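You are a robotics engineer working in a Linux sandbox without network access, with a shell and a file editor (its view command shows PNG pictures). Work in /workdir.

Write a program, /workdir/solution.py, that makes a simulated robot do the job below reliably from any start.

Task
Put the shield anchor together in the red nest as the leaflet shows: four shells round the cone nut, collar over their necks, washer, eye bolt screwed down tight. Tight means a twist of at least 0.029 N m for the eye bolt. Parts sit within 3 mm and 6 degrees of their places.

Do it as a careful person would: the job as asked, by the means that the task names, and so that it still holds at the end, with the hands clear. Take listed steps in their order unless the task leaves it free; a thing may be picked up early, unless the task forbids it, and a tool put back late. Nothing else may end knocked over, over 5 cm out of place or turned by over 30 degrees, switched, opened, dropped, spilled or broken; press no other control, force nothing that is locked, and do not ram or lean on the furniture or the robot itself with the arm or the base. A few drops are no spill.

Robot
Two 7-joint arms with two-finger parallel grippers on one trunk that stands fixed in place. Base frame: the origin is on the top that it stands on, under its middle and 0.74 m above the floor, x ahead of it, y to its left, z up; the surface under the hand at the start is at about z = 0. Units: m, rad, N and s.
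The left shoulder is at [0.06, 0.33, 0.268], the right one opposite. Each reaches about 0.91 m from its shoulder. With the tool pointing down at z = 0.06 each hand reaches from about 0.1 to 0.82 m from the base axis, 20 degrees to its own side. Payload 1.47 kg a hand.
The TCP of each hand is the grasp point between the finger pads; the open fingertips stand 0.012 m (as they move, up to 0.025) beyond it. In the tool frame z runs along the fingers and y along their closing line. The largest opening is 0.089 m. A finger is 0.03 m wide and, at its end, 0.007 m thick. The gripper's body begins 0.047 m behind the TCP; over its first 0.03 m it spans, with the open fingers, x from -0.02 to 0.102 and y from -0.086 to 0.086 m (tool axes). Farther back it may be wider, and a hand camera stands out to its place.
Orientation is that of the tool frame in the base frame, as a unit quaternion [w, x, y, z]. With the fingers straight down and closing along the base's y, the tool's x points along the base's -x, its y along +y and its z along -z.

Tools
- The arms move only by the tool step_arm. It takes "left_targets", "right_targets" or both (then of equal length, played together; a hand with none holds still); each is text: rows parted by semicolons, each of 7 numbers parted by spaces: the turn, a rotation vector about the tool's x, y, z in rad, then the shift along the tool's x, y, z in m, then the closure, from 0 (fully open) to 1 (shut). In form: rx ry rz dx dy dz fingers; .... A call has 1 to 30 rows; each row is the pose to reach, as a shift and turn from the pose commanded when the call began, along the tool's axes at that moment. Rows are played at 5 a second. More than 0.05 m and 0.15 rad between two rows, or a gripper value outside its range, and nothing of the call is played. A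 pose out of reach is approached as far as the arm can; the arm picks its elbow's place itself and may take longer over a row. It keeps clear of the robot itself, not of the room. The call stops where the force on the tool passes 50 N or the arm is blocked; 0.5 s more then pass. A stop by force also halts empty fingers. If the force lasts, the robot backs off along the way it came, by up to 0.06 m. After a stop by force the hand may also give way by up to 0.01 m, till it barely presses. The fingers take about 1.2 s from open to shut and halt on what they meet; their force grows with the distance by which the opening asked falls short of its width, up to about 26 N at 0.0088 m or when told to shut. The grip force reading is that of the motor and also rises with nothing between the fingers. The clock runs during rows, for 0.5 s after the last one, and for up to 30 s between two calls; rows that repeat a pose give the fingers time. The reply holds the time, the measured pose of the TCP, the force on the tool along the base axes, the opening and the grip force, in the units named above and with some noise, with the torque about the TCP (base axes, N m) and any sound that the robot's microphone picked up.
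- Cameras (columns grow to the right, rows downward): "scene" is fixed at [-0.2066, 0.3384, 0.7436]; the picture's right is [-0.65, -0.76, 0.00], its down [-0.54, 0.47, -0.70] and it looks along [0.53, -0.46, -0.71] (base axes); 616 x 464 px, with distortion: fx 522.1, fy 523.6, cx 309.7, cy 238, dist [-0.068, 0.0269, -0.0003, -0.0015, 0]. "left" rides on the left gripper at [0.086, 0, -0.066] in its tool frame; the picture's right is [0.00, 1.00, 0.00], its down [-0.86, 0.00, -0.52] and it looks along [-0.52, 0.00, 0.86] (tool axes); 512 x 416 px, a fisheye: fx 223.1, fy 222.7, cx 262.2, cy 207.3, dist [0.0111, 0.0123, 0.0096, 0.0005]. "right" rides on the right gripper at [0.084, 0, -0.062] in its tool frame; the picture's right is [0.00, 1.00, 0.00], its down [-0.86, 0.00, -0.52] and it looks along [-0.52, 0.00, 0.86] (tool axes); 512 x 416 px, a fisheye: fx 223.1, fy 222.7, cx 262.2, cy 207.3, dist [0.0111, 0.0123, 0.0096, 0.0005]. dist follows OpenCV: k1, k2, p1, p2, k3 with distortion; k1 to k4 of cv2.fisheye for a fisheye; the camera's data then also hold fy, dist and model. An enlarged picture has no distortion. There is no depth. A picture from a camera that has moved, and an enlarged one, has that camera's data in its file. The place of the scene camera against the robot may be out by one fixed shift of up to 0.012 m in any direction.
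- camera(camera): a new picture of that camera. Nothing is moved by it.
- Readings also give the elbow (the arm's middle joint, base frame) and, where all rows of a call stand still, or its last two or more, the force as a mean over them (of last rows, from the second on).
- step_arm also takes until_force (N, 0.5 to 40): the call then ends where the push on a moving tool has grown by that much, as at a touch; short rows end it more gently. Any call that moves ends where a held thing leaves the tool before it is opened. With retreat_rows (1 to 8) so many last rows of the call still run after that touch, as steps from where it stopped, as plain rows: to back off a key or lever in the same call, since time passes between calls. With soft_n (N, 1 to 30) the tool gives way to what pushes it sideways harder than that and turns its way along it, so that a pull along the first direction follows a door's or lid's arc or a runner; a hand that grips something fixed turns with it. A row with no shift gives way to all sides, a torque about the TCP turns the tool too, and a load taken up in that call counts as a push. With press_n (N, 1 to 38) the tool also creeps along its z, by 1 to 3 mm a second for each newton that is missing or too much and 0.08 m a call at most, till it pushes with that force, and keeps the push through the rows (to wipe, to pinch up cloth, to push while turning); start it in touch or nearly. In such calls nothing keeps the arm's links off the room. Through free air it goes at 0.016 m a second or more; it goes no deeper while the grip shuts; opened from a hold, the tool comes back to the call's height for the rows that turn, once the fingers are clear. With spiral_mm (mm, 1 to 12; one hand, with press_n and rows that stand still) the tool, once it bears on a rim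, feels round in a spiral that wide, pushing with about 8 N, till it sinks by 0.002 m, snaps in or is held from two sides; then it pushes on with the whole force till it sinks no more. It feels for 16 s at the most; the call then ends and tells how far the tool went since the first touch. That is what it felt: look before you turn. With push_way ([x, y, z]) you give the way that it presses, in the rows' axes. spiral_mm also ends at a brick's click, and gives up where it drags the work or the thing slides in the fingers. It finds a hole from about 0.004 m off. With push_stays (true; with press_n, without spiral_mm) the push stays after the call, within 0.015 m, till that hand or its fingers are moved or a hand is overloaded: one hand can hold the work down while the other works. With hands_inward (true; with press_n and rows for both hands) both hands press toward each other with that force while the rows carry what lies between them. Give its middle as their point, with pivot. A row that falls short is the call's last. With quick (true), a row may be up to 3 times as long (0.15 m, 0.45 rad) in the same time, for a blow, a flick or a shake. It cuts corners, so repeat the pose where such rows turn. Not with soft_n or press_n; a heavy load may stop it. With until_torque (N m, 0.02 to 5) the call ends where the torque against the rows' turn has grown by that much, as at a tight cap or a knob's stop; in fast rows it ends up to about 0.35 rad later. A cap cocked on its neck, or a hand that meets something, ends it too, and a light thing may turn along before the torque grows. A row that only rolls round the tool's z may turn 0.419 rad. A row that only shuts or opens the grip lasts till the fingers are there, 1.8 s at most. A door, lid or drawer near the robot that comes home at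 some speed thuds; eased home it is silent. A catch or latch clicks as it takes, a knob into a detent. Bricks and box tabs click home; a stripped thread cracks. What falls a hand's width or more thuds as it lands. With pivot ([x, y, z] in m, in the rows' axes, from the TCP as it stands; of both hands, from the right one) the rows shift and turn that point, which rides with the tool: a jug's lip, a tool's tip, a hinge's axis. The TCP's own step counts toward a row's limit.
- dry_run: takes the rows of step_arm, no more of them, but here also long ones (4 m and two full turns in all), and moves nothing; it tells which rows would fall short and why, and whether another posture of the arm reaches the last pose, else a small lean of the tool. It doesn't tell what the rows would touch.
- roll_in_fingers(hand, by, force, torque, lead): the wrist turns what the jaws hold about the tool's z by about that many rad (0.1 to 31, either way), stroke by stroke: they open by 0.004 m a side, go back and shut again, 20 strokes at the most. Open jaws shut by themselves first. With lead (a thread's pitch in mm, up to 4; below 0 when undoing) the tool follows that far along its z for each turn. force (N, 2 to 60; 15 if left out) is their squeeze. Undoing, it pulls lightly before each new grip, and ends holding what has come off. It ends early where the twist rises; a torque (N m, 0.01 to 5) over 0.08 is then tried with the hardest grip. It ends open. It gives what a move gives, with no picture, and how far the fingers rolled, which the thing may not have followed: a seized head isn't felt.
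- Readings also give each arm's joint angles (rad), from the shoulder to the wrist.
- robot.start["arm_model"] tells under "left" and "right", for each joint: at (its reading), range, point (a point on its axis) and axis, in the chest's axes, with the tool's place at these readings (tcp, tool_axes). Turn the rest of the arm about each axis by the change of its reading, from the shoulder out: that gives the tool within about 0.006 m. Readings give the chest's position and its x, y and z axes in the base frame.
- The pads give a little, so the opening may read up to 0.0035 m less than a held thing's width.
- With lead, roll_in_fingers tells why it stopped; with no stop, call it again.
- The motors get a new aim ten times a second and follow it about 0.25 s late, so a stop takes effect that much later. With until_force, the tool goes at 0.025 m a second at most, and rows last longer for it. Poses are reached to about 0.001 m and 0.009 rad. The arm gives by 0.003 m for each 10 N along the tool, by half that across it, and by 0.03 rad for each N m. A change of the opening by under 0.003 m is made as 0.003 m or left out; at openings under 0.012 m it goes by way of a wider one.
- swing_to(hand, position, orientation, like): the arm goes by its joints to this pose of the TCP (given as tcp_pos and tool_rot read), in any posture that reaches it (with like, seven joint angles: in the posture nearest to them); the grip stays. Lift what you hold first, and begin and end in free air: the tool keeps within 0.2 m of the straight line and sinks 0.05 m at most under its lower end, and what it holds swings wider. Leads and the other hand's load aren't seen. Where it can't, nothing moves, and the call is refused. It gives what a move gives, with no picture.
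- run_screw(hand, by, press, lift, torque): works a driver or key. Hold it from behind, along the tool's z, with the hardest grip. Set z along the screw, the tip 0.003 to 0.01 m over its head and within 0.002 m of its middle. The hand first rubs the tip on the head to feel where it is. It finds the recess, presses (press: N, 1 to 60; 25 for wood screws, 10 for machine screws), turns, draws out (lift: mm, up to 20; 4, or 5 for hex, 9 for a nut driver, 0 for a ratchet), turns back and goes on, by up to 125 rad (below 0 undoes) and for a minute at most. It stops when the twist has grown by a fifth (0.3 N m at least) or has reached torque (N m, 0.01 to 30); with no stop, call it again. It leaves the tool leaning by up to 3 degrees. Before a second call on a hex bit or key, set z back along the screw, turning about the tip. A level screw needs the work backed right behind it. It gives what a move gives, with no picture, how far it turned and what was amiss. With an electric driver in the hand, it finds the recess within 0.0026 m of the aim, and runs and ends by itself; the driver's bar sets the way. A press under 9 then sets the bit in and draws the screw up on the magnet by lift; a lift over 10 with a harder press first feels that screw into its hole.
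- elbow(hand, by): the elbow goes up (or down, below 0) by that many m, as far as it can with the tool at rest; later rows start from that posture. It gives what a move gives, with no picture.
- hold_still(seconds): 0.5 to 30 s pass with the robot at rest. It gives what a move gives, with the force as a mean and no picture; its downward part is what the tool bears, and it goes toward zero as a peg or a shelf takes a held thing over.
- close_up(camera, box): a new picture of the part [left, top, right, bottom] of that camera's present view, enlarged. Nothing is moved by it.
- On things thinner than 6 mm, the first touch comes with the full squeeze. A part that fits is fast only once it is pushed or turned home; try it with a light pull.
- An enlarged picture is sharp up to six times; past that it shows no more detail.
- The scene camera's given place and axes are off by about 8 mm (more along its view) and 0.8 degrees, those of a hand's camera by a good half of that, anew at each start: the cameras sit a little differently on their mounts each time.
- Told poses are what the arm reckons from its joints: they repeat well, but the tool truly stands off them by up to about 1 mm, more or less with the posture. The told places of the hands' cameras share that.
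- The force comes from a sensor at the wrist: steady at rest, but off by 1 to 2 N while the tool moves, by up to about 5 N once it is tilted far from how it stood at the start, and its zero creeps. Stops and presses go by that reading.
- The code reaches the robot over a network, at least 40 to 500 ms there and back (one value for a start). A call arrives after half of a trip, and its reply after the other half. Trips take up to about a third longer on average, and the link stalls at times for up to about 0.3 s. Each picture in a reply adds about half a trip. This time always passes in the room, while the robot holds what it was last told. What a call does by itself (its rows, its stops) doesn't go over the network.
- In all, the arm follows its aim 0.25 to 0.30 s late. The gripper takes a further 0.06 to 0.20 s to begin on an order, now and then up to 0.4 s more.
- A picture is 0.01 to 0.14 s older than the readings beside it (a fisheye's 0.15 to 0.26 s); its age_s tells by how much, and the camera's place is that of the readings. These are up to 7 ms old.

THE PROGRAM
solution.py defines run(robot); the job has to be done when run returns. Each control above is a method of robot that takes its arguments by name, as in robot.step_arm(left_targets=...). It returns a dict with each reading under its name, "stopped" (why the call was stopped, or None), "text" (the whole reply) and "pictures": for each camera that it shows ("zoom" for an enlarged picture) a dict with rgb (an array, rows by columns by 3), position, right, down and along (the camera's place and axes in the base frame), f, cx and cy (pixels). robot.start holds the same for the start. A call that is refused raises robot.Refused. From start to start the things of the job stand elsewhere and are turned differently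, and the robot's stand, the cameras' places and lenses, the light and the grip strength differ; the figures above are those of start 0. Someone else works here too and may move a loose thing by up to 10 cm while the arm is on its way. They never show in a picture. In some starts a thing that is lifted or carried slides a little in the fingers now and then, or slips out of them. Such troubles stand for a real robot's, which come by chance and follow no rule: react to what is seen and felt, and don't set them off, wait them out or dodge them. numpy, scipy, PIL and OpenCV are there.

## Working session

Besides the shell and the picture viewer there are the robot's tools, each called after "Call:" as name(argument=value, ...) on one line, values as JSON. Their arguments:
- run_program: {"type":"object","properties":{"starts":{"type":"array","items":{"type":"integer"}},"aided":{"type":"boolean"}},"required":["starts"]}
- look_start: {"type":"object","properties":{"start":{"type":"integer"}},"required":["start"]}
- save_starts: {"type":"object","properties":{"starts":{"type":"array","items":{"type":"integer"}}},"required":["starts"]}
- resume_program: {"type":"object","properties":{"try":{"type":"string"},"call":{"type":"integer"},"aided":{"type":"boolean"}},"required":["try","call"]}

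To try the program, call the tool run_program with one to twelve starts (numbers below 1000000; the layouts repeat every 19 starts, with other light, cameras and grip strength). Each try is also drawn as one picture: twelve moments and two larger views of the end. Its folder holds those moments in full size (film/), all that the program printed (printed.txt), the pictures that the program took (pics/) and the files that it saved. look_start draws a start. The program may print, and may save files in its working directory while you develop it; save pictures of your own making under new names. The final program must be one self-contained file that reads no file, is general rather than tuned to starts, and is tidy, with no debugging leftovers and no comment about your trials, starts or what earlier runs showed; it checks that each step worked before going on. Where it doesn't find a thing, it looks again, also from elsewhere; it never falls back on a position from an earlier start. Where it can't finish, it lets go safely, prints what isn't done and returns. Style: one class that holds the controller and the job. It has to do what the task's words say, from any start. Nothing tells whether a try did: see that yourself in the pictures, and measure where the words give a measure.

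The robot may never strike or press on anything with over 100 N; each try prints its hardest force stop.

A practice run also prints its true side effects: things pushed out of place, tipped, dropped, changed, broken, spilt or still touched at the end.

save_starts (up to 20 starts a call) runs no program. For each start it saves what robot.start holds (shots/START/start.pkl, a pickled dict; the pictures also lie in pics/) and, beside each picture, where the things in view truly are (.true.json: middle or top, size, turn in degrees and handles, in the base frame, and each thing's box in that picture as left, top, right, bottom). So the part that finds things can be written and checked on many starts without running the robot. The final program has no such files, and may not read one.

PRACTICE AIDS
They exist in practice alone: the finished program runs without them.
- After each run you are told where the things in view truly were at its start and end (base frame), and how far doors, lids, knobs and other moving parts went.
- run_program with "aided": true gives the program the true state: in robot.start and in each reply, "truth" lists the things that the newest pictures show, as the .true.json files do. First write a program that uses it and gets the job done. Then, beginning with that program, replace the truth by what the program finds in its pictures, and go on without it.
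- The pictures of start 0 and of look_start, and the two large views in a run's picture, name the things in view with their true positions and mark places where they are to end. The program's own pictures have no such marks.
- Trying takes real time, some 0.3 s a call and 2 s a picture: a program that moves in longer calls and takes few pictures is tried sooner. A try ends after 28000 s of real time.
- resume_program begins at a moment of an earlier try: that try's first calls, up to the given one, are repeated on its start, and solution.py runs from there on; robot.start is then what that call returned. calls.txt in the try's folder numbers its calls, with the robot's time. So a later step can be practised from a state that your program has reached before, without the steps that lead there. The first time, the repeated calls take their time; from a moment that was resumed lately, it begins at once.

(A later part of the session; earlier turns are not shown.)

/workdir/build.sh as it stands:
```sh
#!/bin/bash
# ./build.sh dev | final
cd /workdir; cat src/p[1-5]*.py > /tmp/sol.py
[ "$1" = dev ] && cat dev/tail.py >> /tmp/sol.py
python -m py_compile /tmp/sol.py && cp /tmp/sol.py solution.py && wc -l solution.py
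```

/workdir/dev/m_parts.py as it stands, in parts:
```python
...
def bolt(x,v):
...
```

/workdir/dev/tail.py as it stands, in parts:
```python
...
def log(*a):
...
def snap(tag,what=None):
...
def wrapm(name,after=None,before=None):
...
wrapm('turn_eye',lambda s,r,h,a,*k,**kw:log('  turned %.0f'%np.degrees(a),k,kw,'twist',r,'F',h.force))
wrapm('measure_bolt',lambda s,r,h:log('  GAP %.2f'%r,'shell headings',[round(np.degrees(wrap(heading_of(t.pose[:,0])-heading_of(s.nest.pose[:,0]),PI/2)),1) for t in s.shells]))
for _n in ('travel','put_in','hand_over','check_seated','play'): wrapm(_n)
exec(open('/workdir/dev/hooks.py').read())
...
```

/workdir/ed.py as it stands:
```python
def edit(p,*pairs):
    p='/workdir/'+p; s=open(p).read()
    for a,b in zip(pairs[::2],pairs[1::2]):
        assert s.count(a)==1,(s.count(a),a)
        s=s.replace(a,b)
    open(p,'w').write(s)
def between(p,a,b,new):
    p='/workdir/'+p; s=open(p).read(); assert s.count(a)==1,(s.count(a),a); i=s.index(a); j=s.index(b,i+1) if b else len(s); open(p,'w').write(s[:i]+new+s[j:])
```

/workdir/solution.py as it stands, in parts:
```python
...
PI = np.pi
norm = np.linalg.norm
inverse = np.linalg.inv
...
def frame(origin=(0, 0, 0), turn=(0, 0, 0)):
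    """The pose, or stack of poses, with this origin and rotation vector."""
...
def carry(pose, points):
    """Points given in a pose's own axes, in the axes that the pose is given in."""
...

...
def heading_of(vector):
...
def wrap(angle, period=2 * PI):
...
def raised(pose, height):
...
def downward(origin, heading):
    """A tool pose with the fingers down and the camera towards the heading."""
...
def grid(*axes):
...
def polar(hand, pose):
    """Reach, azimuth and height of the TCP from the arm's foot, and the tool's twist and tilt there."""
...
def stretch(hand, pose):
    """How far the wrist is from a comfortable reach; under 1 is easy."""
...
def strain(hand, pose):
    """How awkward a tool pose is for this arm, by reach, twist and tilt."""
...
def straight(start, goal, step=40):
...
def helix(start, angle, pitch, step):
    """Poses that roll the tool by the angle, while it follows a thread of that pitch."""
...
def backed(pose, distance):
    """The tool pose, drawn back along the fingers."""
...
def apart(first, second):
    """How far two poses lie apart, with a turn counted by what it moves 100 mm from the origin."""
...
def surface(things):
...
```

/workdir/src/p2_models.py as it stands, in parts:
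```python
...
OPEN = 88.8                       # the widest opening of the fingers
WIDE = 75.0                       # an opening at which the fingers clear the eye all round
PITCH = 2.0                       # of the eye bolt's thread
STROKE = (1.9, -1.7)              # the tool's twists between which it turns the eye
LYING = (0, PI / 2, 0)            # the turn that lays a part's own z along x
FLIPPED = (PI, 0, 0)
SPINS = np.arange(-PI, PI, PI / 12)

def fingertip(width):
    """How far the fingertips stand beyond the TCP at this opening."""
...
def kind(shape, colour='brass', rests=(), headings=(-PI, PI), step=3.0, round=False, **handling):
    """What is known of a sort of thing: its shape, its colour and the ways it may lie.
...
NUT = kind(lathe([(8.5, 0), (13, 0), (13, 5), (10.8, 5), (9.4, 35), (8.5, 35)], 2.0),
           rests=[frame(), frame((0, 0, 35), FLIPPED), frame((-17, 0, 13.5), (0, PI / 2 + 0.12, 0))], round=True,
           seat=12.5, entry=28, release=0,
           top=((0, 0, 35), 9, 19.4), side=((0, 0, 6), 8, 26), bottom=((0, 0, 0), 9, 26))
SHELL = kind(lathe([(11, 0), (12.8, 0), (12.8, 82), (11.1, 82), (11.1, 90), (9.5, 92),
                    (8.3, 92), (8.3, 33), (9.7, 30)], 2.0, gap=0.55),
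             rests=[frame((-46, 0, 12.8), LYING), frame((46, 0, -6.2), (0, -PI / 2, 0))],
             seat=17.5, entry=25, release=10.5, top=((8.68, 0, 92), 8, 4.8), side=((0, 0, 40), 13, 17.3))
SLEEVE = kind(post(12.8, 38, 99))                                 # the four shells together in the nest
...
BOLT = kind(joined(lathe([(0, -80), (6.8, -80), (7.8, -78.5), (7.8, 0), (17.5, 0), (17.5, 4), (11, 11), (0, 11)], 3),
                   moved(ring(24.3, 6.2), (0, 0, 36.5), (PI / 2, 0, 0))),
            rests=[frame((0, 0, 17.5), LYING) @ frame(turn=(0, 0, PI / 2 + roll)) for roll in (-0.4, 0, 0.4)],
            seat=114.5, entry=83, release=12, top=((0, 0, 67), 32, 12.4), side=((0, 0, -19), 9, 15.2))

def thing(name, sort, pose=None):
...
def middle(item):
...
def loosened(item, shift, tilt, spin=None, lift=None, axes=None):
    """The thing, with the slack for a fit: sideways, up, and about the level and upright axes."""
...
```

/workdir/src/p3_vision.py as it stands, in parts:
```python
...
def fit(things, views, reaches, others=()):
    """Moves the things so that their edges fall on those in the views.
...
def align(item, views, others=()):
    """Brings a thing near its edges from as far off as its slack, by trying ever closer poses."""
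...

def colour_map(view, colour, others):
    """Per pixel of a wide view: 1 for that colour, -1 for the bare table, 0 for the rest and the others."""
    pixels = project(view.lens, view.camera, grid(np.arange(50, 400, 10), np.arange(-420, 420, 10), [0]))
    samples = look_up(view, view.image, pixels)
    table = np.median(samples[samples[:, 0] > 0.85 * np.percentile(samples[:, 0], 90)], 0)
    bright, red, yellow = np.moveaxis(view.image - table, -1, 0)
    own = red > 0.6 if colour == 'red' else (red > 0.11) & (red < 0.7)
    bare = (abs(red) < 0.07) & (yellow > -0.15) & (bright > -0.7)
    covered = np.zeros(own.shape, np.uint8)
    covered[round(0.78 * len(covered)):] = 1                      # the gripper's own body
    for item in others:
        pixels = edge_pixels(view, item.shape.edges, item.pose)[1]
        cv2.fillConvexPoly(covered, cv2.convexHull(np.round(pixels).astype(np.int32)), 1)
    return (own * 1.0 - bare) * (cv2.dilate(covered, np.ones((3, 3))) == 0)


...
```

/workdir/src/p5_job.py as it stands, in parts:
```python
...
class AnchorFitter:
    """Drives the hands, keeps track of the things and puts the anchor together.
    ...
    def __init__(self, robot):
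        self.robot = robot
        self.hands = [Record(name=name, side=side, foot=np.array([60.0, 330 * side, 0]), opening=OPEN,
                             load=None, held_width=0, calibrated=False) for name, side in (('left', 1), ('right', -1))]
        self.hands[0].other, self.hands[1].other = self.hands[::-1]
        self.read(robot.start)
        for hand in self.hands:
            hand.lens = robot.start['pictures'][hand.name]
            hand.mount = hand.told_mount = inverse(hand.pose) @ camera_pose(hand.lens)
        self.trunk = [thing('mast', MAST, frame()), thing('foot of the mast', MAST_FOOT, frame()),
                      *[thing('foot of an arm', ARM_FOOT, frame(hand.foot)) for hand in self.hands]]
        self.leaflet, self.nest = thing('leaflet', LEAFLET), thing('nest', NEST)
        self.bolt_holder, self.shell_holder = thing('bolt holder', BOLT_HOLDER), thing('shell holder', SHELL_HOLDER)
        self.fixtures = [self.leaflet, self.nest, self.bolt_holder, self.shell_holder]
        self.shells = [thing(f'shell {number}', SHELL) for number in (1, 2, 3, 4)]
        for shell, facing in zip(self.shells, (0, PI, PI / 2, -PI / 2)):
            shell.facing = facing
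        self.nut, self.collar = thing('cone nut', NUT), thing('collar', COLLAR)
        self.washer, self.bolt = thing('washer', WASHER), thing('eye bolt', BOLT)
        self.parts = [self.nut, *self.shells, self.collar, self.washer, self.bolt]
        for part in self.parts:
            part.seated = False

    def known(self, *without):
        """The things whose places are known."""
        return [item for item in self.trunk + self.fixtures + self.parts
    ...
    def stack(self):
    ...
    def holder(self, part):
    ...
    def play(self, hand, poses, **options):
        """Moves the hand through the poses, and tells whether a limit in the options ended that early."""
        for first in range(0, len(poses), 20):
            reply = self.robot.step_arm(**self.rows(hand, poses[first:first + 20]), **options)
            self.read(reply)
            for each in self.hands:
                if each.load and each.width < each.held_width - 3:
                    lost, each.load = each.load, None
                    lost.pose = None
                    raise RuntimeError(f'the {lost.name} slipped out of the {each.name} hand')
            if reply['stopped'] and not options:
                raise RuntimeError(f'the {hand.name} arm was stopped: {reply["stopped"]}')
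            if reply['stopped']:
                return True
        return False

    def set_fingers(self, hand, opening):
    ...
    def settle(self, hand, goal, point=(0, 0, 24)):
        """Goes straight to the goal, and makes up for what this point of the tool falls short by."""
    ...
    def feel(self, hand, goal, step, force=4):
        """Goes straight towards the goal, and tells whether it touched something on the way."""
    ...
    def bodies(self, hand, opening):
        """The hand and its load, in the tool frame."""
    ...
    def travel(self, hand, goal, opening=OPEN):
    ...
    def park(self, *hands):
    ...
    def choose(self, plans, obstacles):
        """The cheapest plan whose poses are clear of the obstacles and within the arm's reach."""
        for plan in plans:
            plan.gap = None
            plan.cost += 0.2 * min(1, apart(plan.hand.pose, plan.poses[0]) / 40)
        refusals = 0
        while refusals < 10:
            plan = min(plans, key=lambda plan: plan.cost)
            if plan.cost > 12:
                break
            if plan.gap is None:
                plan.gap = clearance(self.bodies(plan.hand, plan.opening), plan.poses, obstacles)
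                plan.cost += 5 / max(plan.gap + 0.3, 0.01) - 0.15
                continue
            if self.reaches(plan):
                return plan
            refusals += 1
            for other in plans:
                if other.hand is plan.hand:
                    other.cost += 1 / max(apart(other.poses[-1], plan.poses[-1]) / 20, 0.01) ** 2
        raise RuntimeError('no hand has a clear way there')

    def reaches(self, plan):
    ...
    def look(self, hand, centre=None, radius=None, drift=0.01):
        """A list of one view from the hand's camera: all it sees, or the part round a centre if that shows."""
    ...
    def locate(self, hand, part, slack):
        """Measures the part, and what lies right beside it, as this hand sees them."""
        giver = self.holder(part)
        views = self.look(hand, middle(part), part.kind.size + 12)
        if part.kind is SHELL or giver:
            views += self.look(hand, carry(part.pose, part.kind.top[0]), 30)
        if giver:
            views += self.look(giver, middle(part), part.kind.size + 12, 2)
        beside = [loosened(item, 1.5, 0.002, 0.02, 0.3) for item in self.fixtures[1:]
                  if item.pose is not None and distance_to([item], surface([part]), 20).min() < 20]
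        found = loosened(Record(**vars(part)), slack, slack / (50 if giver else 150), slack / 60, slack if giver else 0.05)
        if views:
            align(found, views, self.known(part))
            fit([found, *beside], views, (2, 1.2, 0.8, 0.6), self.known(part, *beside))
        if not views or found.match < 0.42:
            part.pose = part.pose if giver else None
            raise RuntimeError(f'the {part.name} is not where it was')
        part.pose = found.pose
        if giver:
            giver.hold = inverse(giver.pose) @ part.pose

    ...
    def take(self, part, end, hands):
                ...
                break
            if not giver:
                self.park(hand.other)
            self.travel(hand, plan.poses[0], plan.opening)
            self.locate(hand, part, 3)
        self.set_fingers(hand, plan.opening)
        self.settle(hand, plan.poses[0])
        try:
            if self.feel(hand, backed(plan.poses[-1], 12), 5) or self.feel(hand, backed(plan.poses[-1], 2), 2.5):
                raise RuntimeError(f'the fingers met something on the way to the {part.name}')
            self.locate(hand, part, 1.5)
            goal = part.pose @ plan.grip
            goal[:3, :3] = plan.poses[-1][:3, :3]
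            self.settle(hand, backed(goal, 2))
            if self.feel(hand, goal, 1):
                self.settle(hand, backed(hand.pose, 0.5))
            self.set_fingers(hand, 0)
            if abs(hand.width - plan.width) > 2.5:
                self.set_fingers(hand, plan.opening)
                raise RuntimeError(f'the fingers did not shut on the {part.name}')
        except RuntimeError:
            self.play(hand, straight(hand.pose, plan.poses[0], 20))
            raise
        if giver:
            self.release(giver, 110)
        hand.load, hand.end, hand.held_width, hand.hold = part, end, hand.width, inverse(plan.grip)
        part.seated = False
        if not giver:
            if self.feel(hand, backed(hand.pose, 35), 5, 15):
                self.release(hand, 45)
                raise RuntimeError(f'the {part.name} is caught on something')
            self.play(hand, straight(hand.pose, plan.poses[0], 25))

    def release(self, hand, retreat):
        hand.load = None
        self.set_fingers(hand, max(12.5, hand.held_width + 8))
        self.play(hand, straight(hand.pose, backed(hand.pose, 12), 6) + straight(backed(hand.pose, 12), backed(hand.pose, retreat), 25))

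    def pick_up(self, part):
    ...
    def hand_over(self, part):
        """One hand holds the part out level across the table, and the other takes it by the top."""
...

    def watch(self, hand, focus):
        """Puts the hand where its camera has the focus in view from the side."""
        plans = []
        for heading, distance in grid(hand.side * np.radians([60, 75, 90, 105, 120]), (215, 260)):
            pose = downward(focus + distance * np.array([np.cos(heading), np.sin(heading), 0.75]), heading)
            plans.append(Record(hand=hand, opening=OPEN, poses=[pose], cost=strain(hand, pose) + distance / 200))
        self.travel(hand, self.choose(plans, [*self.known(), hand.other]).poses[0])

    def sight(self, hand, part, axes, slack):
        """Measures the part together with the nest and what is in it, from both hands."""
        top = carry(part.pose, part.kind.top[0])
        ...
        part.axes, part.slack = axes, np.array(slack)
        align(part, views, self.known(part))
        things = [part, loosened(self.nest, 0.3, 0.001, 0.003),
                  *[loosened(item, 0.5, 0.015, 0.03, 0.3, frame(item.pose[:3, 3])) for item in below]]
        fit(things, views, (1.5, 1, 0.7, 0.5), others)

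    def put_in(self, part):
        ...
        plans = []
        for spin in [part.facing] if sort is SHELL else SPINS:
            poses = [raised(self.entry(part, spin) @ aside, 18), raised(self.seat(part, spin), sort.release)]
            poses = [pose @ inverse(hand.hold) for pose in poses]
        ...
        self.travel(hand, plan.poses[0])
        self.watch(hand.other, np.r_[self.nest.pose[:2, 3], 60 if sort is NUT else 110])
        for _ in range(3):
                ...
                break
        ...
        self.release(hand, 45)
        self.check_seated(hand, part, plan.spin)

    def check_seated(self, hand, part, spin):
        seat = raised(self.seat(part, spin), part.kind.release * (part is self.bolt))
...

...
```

```bash
cd /workdir && python - <<'E'
from ed import *
edit('src/p2_models.py',"seat=114.5, entry=83","seat=115.5, entry=82",
'''STROKE = (1.9, -1.7)              # the tool's twists between which it turns the eye
''','''STROKE = (1.9, -1.7)              # the tool's twists between which it turns the eye
TIGHT = 0.029                     # the least twist of the eye bolt, in N m
WIND_UP = 0.26                    # how far past whole turns from where it was put in the eye bolt comes tight
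''')
edit('src/p5_job.py',
"""        for part in self.parts:
            part.seated = False

""","""        for part in self.parts:
            part.seated = False
        self.chosen, self.failed = [], []

""",
"""                    lost, each.load = each.load, None
                    lost.pose = None
""","""                    lost, each.load = each.load, None
""",
"""            plan.cost += 0.2 * min(1, apart(plan.hand.pose, plan.poses[0]) / 40)
""","""            plan.cost += 0.2 * min(1, apart(plan.hand.pose, plan.poses[0]) / 40)
            plan.cost += sum(0.5 * max(0, 1 - apart(tried.poses[-1], plan.poses[-1]) / 60)
                             for tried in self.failed if tried.hand is plan.hand)
""",
"""            if self.reaches(plan):
                return plan
""","""            if self.reaches(plan):
                self.chosen.append(plan)
                return plan
""",
"""        found = loosened(Record(**vars(part)), slack, slack / (50 if giver else 150), slack / 60, slack if giver else 0.05)
        if views:
            align(found, views, self.known(part))
            fit([found, *beside], views, (2, 1.2, 0.8, 0.6), self.known(part, *beside))
        if not views or found.match < 0.42:
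            part.pose = part.pose if giver else None
            raise RuntimeError(f'the {part.name} is not where it was')
""","""        found = loosened(Record(**vars(part)), slack, slack / (50 if giver else 150), slack / 60, slack if giver else 0.05)
        track(found, beside, views, self.known(part, *beside))
        if found.match < 0.42:
            raise RuntimeError(f'the {part.name} is not where it was')
""",
"""        hand.load = None
        self.set_fingers(hand, max(12.5, hand.held_width + 8))
""","""        hand.load = None
        if not hand.opening:
            self.set_fingers(hand, max(12.5, hand.width + 8, hand.held_width + 8))
""",
"""        try:
            if self.feel(hand, backed(plan.poses[-1], 12), 5) or self.feel(hand, backed(plan.poses[-1], 2), 2.5):
                raise RuntimeError(f'the fingers met something on the way to the {part.name}')
            self.locate(hand, part, 1.5)
            goal = part.pose @ plan.grip
            goal[:3, :3] = plan.poses[-1][:3, :3]
            self.settle(hand, backed(goal, 2))
            if self.feel(hand, goal, 1):
                self.settle(hand, backed(hand.pose, 0.5))
            self.set_fingers(hand, 0)
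            if abs(hand.width - plan.width) > 2.5:
                self.set_fingers(hand, plan.opening)
                raise RuntimeError(f'the fingers did not shut on the {part.name}')
        except RuntimeError:
            self.play(hand, straight(hand.pose, plan.poses[0], 20))
            raise
""","""        if self.feel(hand, backed(plan.poses[-1], 12), 5) or self.feel(hand, backed(plan.poses[-1], 2), 2.5):
            raise RuntimeError(f'the fingers met something on the way to the {part.name}')
        self.locate(hand, part, 1.5)
        goal = part.pose @ plan.grip
        goal[:3, :3] = plan.poses[-1][:3, :3]
        self.settle(hand, backed(goal, 2))
        if self.feel(hand, goal, 1):
            self.settle(hand, backed(hand.pose, 0.5))
        self.set_fingers(hand, 0)
        if abs(hand.width - plan.width) > 2.5:
            self.set_fingers(hand, plan.opening)
            raise RuntimeError(f'the fingers did not shut on the {part.name}')
""",
"""                self.release(hand, 45)
                raise RuntimeError(f'the {part.name} is caught""","""                hand.load = None
                raise RuntimeError(f'the {part.name} is caught""",
"""        align(part, views, self.known(part))
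        things = [part, loosened(self.nest, 0.3, 0.001, 0.003),
                  *[loosened(item, 0.5, 0.015, 0.03, 0.3, frame(item.pose[:3, 3])) for item in below]]
        fit(things, views, (1.5, 1, 0.7, 0.5), others)
""","""        beside = [loosened(item, 0.5, 0.015, 0.03, 0.3, frame(item.pose[:3, 3])) for item in below]
        track(part, [loosened(self.nest, 0.3, 0.001, 0.003), *beside], views, others)
""",
"""        for spin in [part.facing] if sort is SHELL else SPINS:
""","""        for spin in [part.facing] if sort is SHELL else SPINS[::6] + WIND_UP if sort is BOLT else SPINS:
""",
"""        self.check_seated(hand, part, plan.spin)
""","""        self.check_seated(hand, part, 0.4)
        if not part.seated:
            raise RuntimeError(f'the {part.name} does not sit right')
""")
between('src/p5_job.py','    def check_seated(',None,'''    def check_seated(self, hand, part, least_match):
        spin = part.facing if part.kind is SHELL else heading_of((inverse(self.nest.pose) @ part.pose)[:, 0])
        seat = raised(self.seat(part, spin), part.kind.release * (part is self.bolt))
        part.pose = seat.copy()
        self.sight(hand, part, frame(seat[:3, 3]), (1, 1, 3, 0.015, 0.015, 0.04))
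        offset = norm(middle(part) - carry(seat, part.kind.middle))
        part.seated = part.match > least_match and offset < 2.5 and part.pose[2, 2] > np.cos(0.08)

    def install(self, part):
        if part.seated:
            return
        if not self.holder(part):
            self.pick_up(part)
        if self.holder(part).end != 'top':
            self.hand_over(part)
        self.put_in(part)

    # ---- screwing

    def eye_grip(self, hand):
        """The upright grip on the eye that leaves the wrist most room to turn it clockwise."""
        centre = self.bolt.pose[:3, 3] + (0, 0, 35 + fingertip(BOLT.top[2]))
        azimuth = heading_of(centre - hand.foot)
        twist = STROKE[0] - (STROKE[0] + azimuth - heading_of(self.bolt.pose[:, 0])) % PI
        return downward(centre, azimuth + twist)

    def reach_eye(self):
        """Brings the better placed hand down round the eye, open wide enough to roll past it."""
        plans = []
        self.park(*self.hands)
        for hand in self.hands:
            grip = self.eye_grip(hand)
            first = grip @ frame(turn=(0, 0, polar(hand, grip)[3] - STROKE[0]))
            poses = [backed(grip, 55), *helix(first, STROKE[0] - STROKE[1], 0, 0.3), grip]
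            plans.append(Record(hand=hand, opening=WIDE, poses=poses, cost=stretch(hand, grip)))
        plan = self.choose(plans, self.known(*self.stack()))
        self.travel(plan.hand, plan.poses[0], WIDE)
        self.bolt_gap(plan.hand)
        if self.feel(plan.hand, plan.poses[-1], 5):
            raise RuntimeError('the fingers met something on the way to the eye')
        return plan.hand

    def bolt_gap(self, hand):
        """Measures how far the bolt still stands over its seat."""
        self.sight(hand, self.bolt, frame(self.bolt.pose[:3, 3]), (1, 1, 3, 0.015, 0.015, 0.05))
        if self.bolt.match < 0.4:
            raise RuntimeError('the eye bolt is not to be seen in the nest')
        return self.bolt.pose[2, 3] - self.seat(self.bolt, 0)[2, 3]

    @staticmethod
    def roll_to(hand, twist):
        return helix(hand.pose, polar(hand, hand.pose)[3] - twist, 0, 0.4)

    def turn_eye(self, hand, angle, pitch=0, press=0):
        """Turns the eye clockwise, stroke by stroke, and tells the twist felt at the end of the last."""
        while angle > 0:
            grip = self.eye_grip(hand)
            start = polar(hand, grip)[3]
            stroke = min(angle, start - STROKE[1])
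            angle -= stroke
            self.play(hand, self.roll_to(hand, start) + [grip])
            self.set_fingers(hand, 0)
            if abs(hand.width - BOLT.top[2]) > 2.5:
                raise RuntimeError('the fingers did not shut on the eye')
            if press:
                self.play(hand, [hand.pose] * 5 + helix(hand.pose, stroke, pitch, 0.15), press_n=press)
            else:
                self.play(hand, helix(hand.pose, stroke, pitch, 0.25))
            torque = hand.torque[2]
            self.set_fingers(hand, WIDE)
            height = max(self.bolt.pose[2, 3] - pitch * stroke / (2 * PI), self.seat(self.bolt, 0)[2, 3])
            self.bolt.pose = frame((*self.bolt.pose[:2, 3], height), (0, 0, heading_of(grip[:, 0]) - stroke))
        return torque - hand.torque[2]

    def run_in(self, hand):
        gap = self.bolt_gap(hand)
        while gap > 0.7:
            self.turn_eye(hand, 2 * PI * min(gap + 0.5, 6.5) / PITCH, PITCH)
            gap, before = self.bolt_gap(hand), gap
            if gap > max(0.7, before - 0.3):
                raise RuntimeError('the eye bolt does not go down as it is turned')

    def tighten(self, hand):
        """The anchor turns freely in the nest, so the hand presses it down to turn against its friction."""
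        twists = []
        for press in (12, 12, 12, 12, 15, 15, 18, 18):
            twists.append(self.turn_eye(hand, 0.45, press=press))
            if len(twists) >= 3 and np.median(twists[-3:]) > 2 * TIGHT:
                return
        raise RuntimeError('the eye bolt does not come tight')

    def seam_turn(self, hand):
        """Rolls the camera round the anchor, and tells how far anticlockwise of the nest's corners the seams are."""
        seams = 0
        for twist in np.linspace(STROKE[1], STROKE[0], 4):
            self.play(hand, self.roll_to(hand, twist))
            sleeve = loosened(thing('sleeve', SLEEVE, frame(self.nest.pose[:3, 3])), 2, 0.01, 0.001, 0.1)
            views = fit([sleeve], self.look(hand, middle(sleeve), 40), (2.5, 1.5, 0.8), [self.nest, self.bolt])
            seams += sum(seam_direction(sleeve, view) for view in views)
        if abs(seams) < 1.2:
            raise RuntimeError('the seams between the shells are not to be seen')
        return wrap(np.angle(seams) / 4 - heading_of(self.nest.pose[:, 0]) - PI / 4, PI / 2)

    def square(self, hand):
        """Turns the tight anchor on until its seams and its eye stand as the leaflet shows them."""
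        for _ in range(5):
            turn = self.seam_turn(hand)
            eye = heading_of(self.bolt.pose[:, 0]) - heading_of(self.nest.pose[:, 1])
            if abs(wrap(eye - turn, PI)) > 1:
                turn += PI / 2
            if abs(turn) < 0.025:
                return
            self.turn_eye(hand, turn % PI - 0.01)
        raise RuntimeError('the anchor does not come square to the nest')

    def screw_down(self, bolt):
        hand = self.reach_eye()
        self.run_in(hand)
        self.tighten(hand)
        self.square(hand)
        if self.bolt_gap(hand) > 1:
            raise RuntimeError(f'the {bolt.name} stands over its seat')
        self.release(hand, 60)

    # ---- the whole job

    def put_down(self, hand):
        """Sets the hand's load down on a free spot of the table."""
        plans, points = [], surface(self.bodies(hand, 0))
        for x, y in grid(np.arange(150, 451, 50), np.arange(-300, 301, 50)):
            pose = downward((x, y, 0), heading_of((x, y) - hand.foot[:2]))
            pose = raised(pose, -carry(pose, points)[:, 2].min())
            plans.append(Record(hand=hand, opening=0, poses=[raised(pose, 130), raised(pose, 60), pose], cost=strain(hand, pose)))
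        self.park(hand.other)
        plan = self.choose(plans, self.known(hand.load))
        self.travel(hand, plan.poses[0])
        self.feel(hand, raised(plan.poses[-1], -3), 4)
        self.release(hand, 60)

    def draw_back(self):
        """Takes empty hands away from whatever they were at."""
        for hand in self.hands:
            if not hand.load and hand.opening < OPEN:
                self.release(hand, np.clip(260 - hand.pose[2, 3], 60, 110))

    def recover(self, part, start_afresh):
        """Clears the hands after a trouble, and forgets where the part is unless it shows in the nest."""
        self.draw_back()
        if self.holder(part) and start_afresh:
            self.put_down(self.holder(part))
        if self.holder(part) or part.seated or self.nest.pose is None:
            return
        last_seen, part.pose = part.pose, None
        if last_seen is None or norm(last_seen[:2, 3] - self.nest.pose[:2, 3]) < 35:
            self.park(*self.hands)
            for hand in self.hands:
                self.watch(hand, part)
            part.pose = frame() if last_seen is None else last_seen
            self.check_seated(self.hands[0], part, 0.65)
            if part.match <= 0.65:
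                part.pose = None

    def persist(self, step, part):
        self.failed = []
        for attempt in range(8):
            self.chosen = []
            try:
                if attempt:
                    self.recover(part, attempt % 3 == 0)
                return step(part)
            except (RuntimeError, self.robot.Refused) as trouble:
                print(f'Trying again, since {trouble}.')
                self.failed += self.chosen
        raise RuntimeError(f'the {part.name} gives trouble again and again')

    def clear_hands(self):
        self.draw_back()
        for hand in self.hands:
            if hand.load:
                self.put_down(hand)
        self.park(*self.hands)

    def run(self):
        steps = [(self.install, part, f'put in the {part.name}') for part in self.parts]
        steps.append((self.screw_down, self.bolt, 'screw the eye bolt down tight'))
        try:
            for hand in self.hands:
                self.play(hand, straight(hand.pose, raised(hand.pose, max(0, 320 - hand.pose[2, 3]))))
            while steps:
                self.persist(*steps[0][:2])
                steps.pop(0)
            print('The shield anchor is together and its eye bolt is tight.')
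        except (RuntimeError, self.robot.Refused) as trouble:
            print(f'Stopped, since {trouble}. Not done:', ', '.join(words for _, _, words in steps))
        try:
            self.clear_hands()
        except (RuntimeError, self.robot.Refused) as trouble:
            print(f'The hands are not clear, since {trouble}.')


def run(robot):
    AnchorFitter(robot).run()
''')
edit('src/p5_job.py','''    def watch(self, hand, focus):
        """Puts the hand where its camera has the focus in view from the side."""
        plans = []
''','''    def watch(self, hand, part):
        """Puts the hand where its camera has the part's seat in view from the side."""
        plans, focus = [], np.r_[self.nest.pose[:2, 3], 60 if part is self.nut else 110]
''',"self.watch(hand.other, np.r_[self.nest.pose[:2, 3], 60 if sort is NUT else 110])","self.watch(hand.other, part)")
edit('src/p3_vision.py','def colour_map(','''def track(item, beside, views, others):
    """Fits a thing and those beside it; if it does not match, looks for it three times as far round."""
    start, slack, outcomes = item.pose, item.slack, []
    item.match = 0
    for widening in (1, 3) if views else ():
        item.pose, item.slack = start, widening * slack
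        align(item, views, [*beside, *others])
        fit([item, *beside], views, (2, 1.2, 0.8, 0.5), others)
        outcomes.append((item.match, item.pose))
        item.match, item.pose = max(outcomes, key=lambda outcome: outcome[0])
        if item.match > 0.55:
            break


def colour_map(''')
edit('dev/tail.py',"wrapm('measure_bolt',lambda s,r,h:log('  GAP %.2f'%r,'shell headings',[round(np.degrees(wrap(heading_of(t.pose[:,0])-heading_of(s.nest.pose[:,0]),PI/2)),1) for t in s.shells]))",
"""wrapm('bolt_gap',lambda s,r,h:log('  GAP %.2f'%r))
wrapm('seam_turn',lambda s,r,h:log('  SEAMS %.1f'%np.degrees(r),snap('seam')))
wrapm('recover',None,lambda s,p,a:log('RECOVER',p.name,a))
wrapm('put_down',None,lambda s,h:log('PUT DOWN'))
_sd=seam_direction
def seam_direction(s,v):
    z=_sd(s,v); log('      seam %.1f %.2f'%(np.degrees(np.angle(z))/4%90,abs(z))); return z""",
"'check_seated','play')","'check_seated','play','screw_down')")
E
cat > dev/hooks.py <<'E'
def main(robot):
    a=AnchorFitter(robot)
    def save(s,*k): pickle.dump({t.name:t.pose for t in a.fixtures+a.parts}|{h.name:h.mount for h in a.hands}|{h.name+'told':h.told_mount for h in a.hands}|{h.name+'lens':h.lens for h in a.hands},open('state%d.pkl'%_CALLS[0],'wb'))
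    wrapm('persist',None,save); a.run()
E
cp dev/hooks.py dev/hooks_plain.py; ./build.sh dev; python -m pyflakes solution.py 2>/dev/null | head
```

```text
1439 solution.py
```

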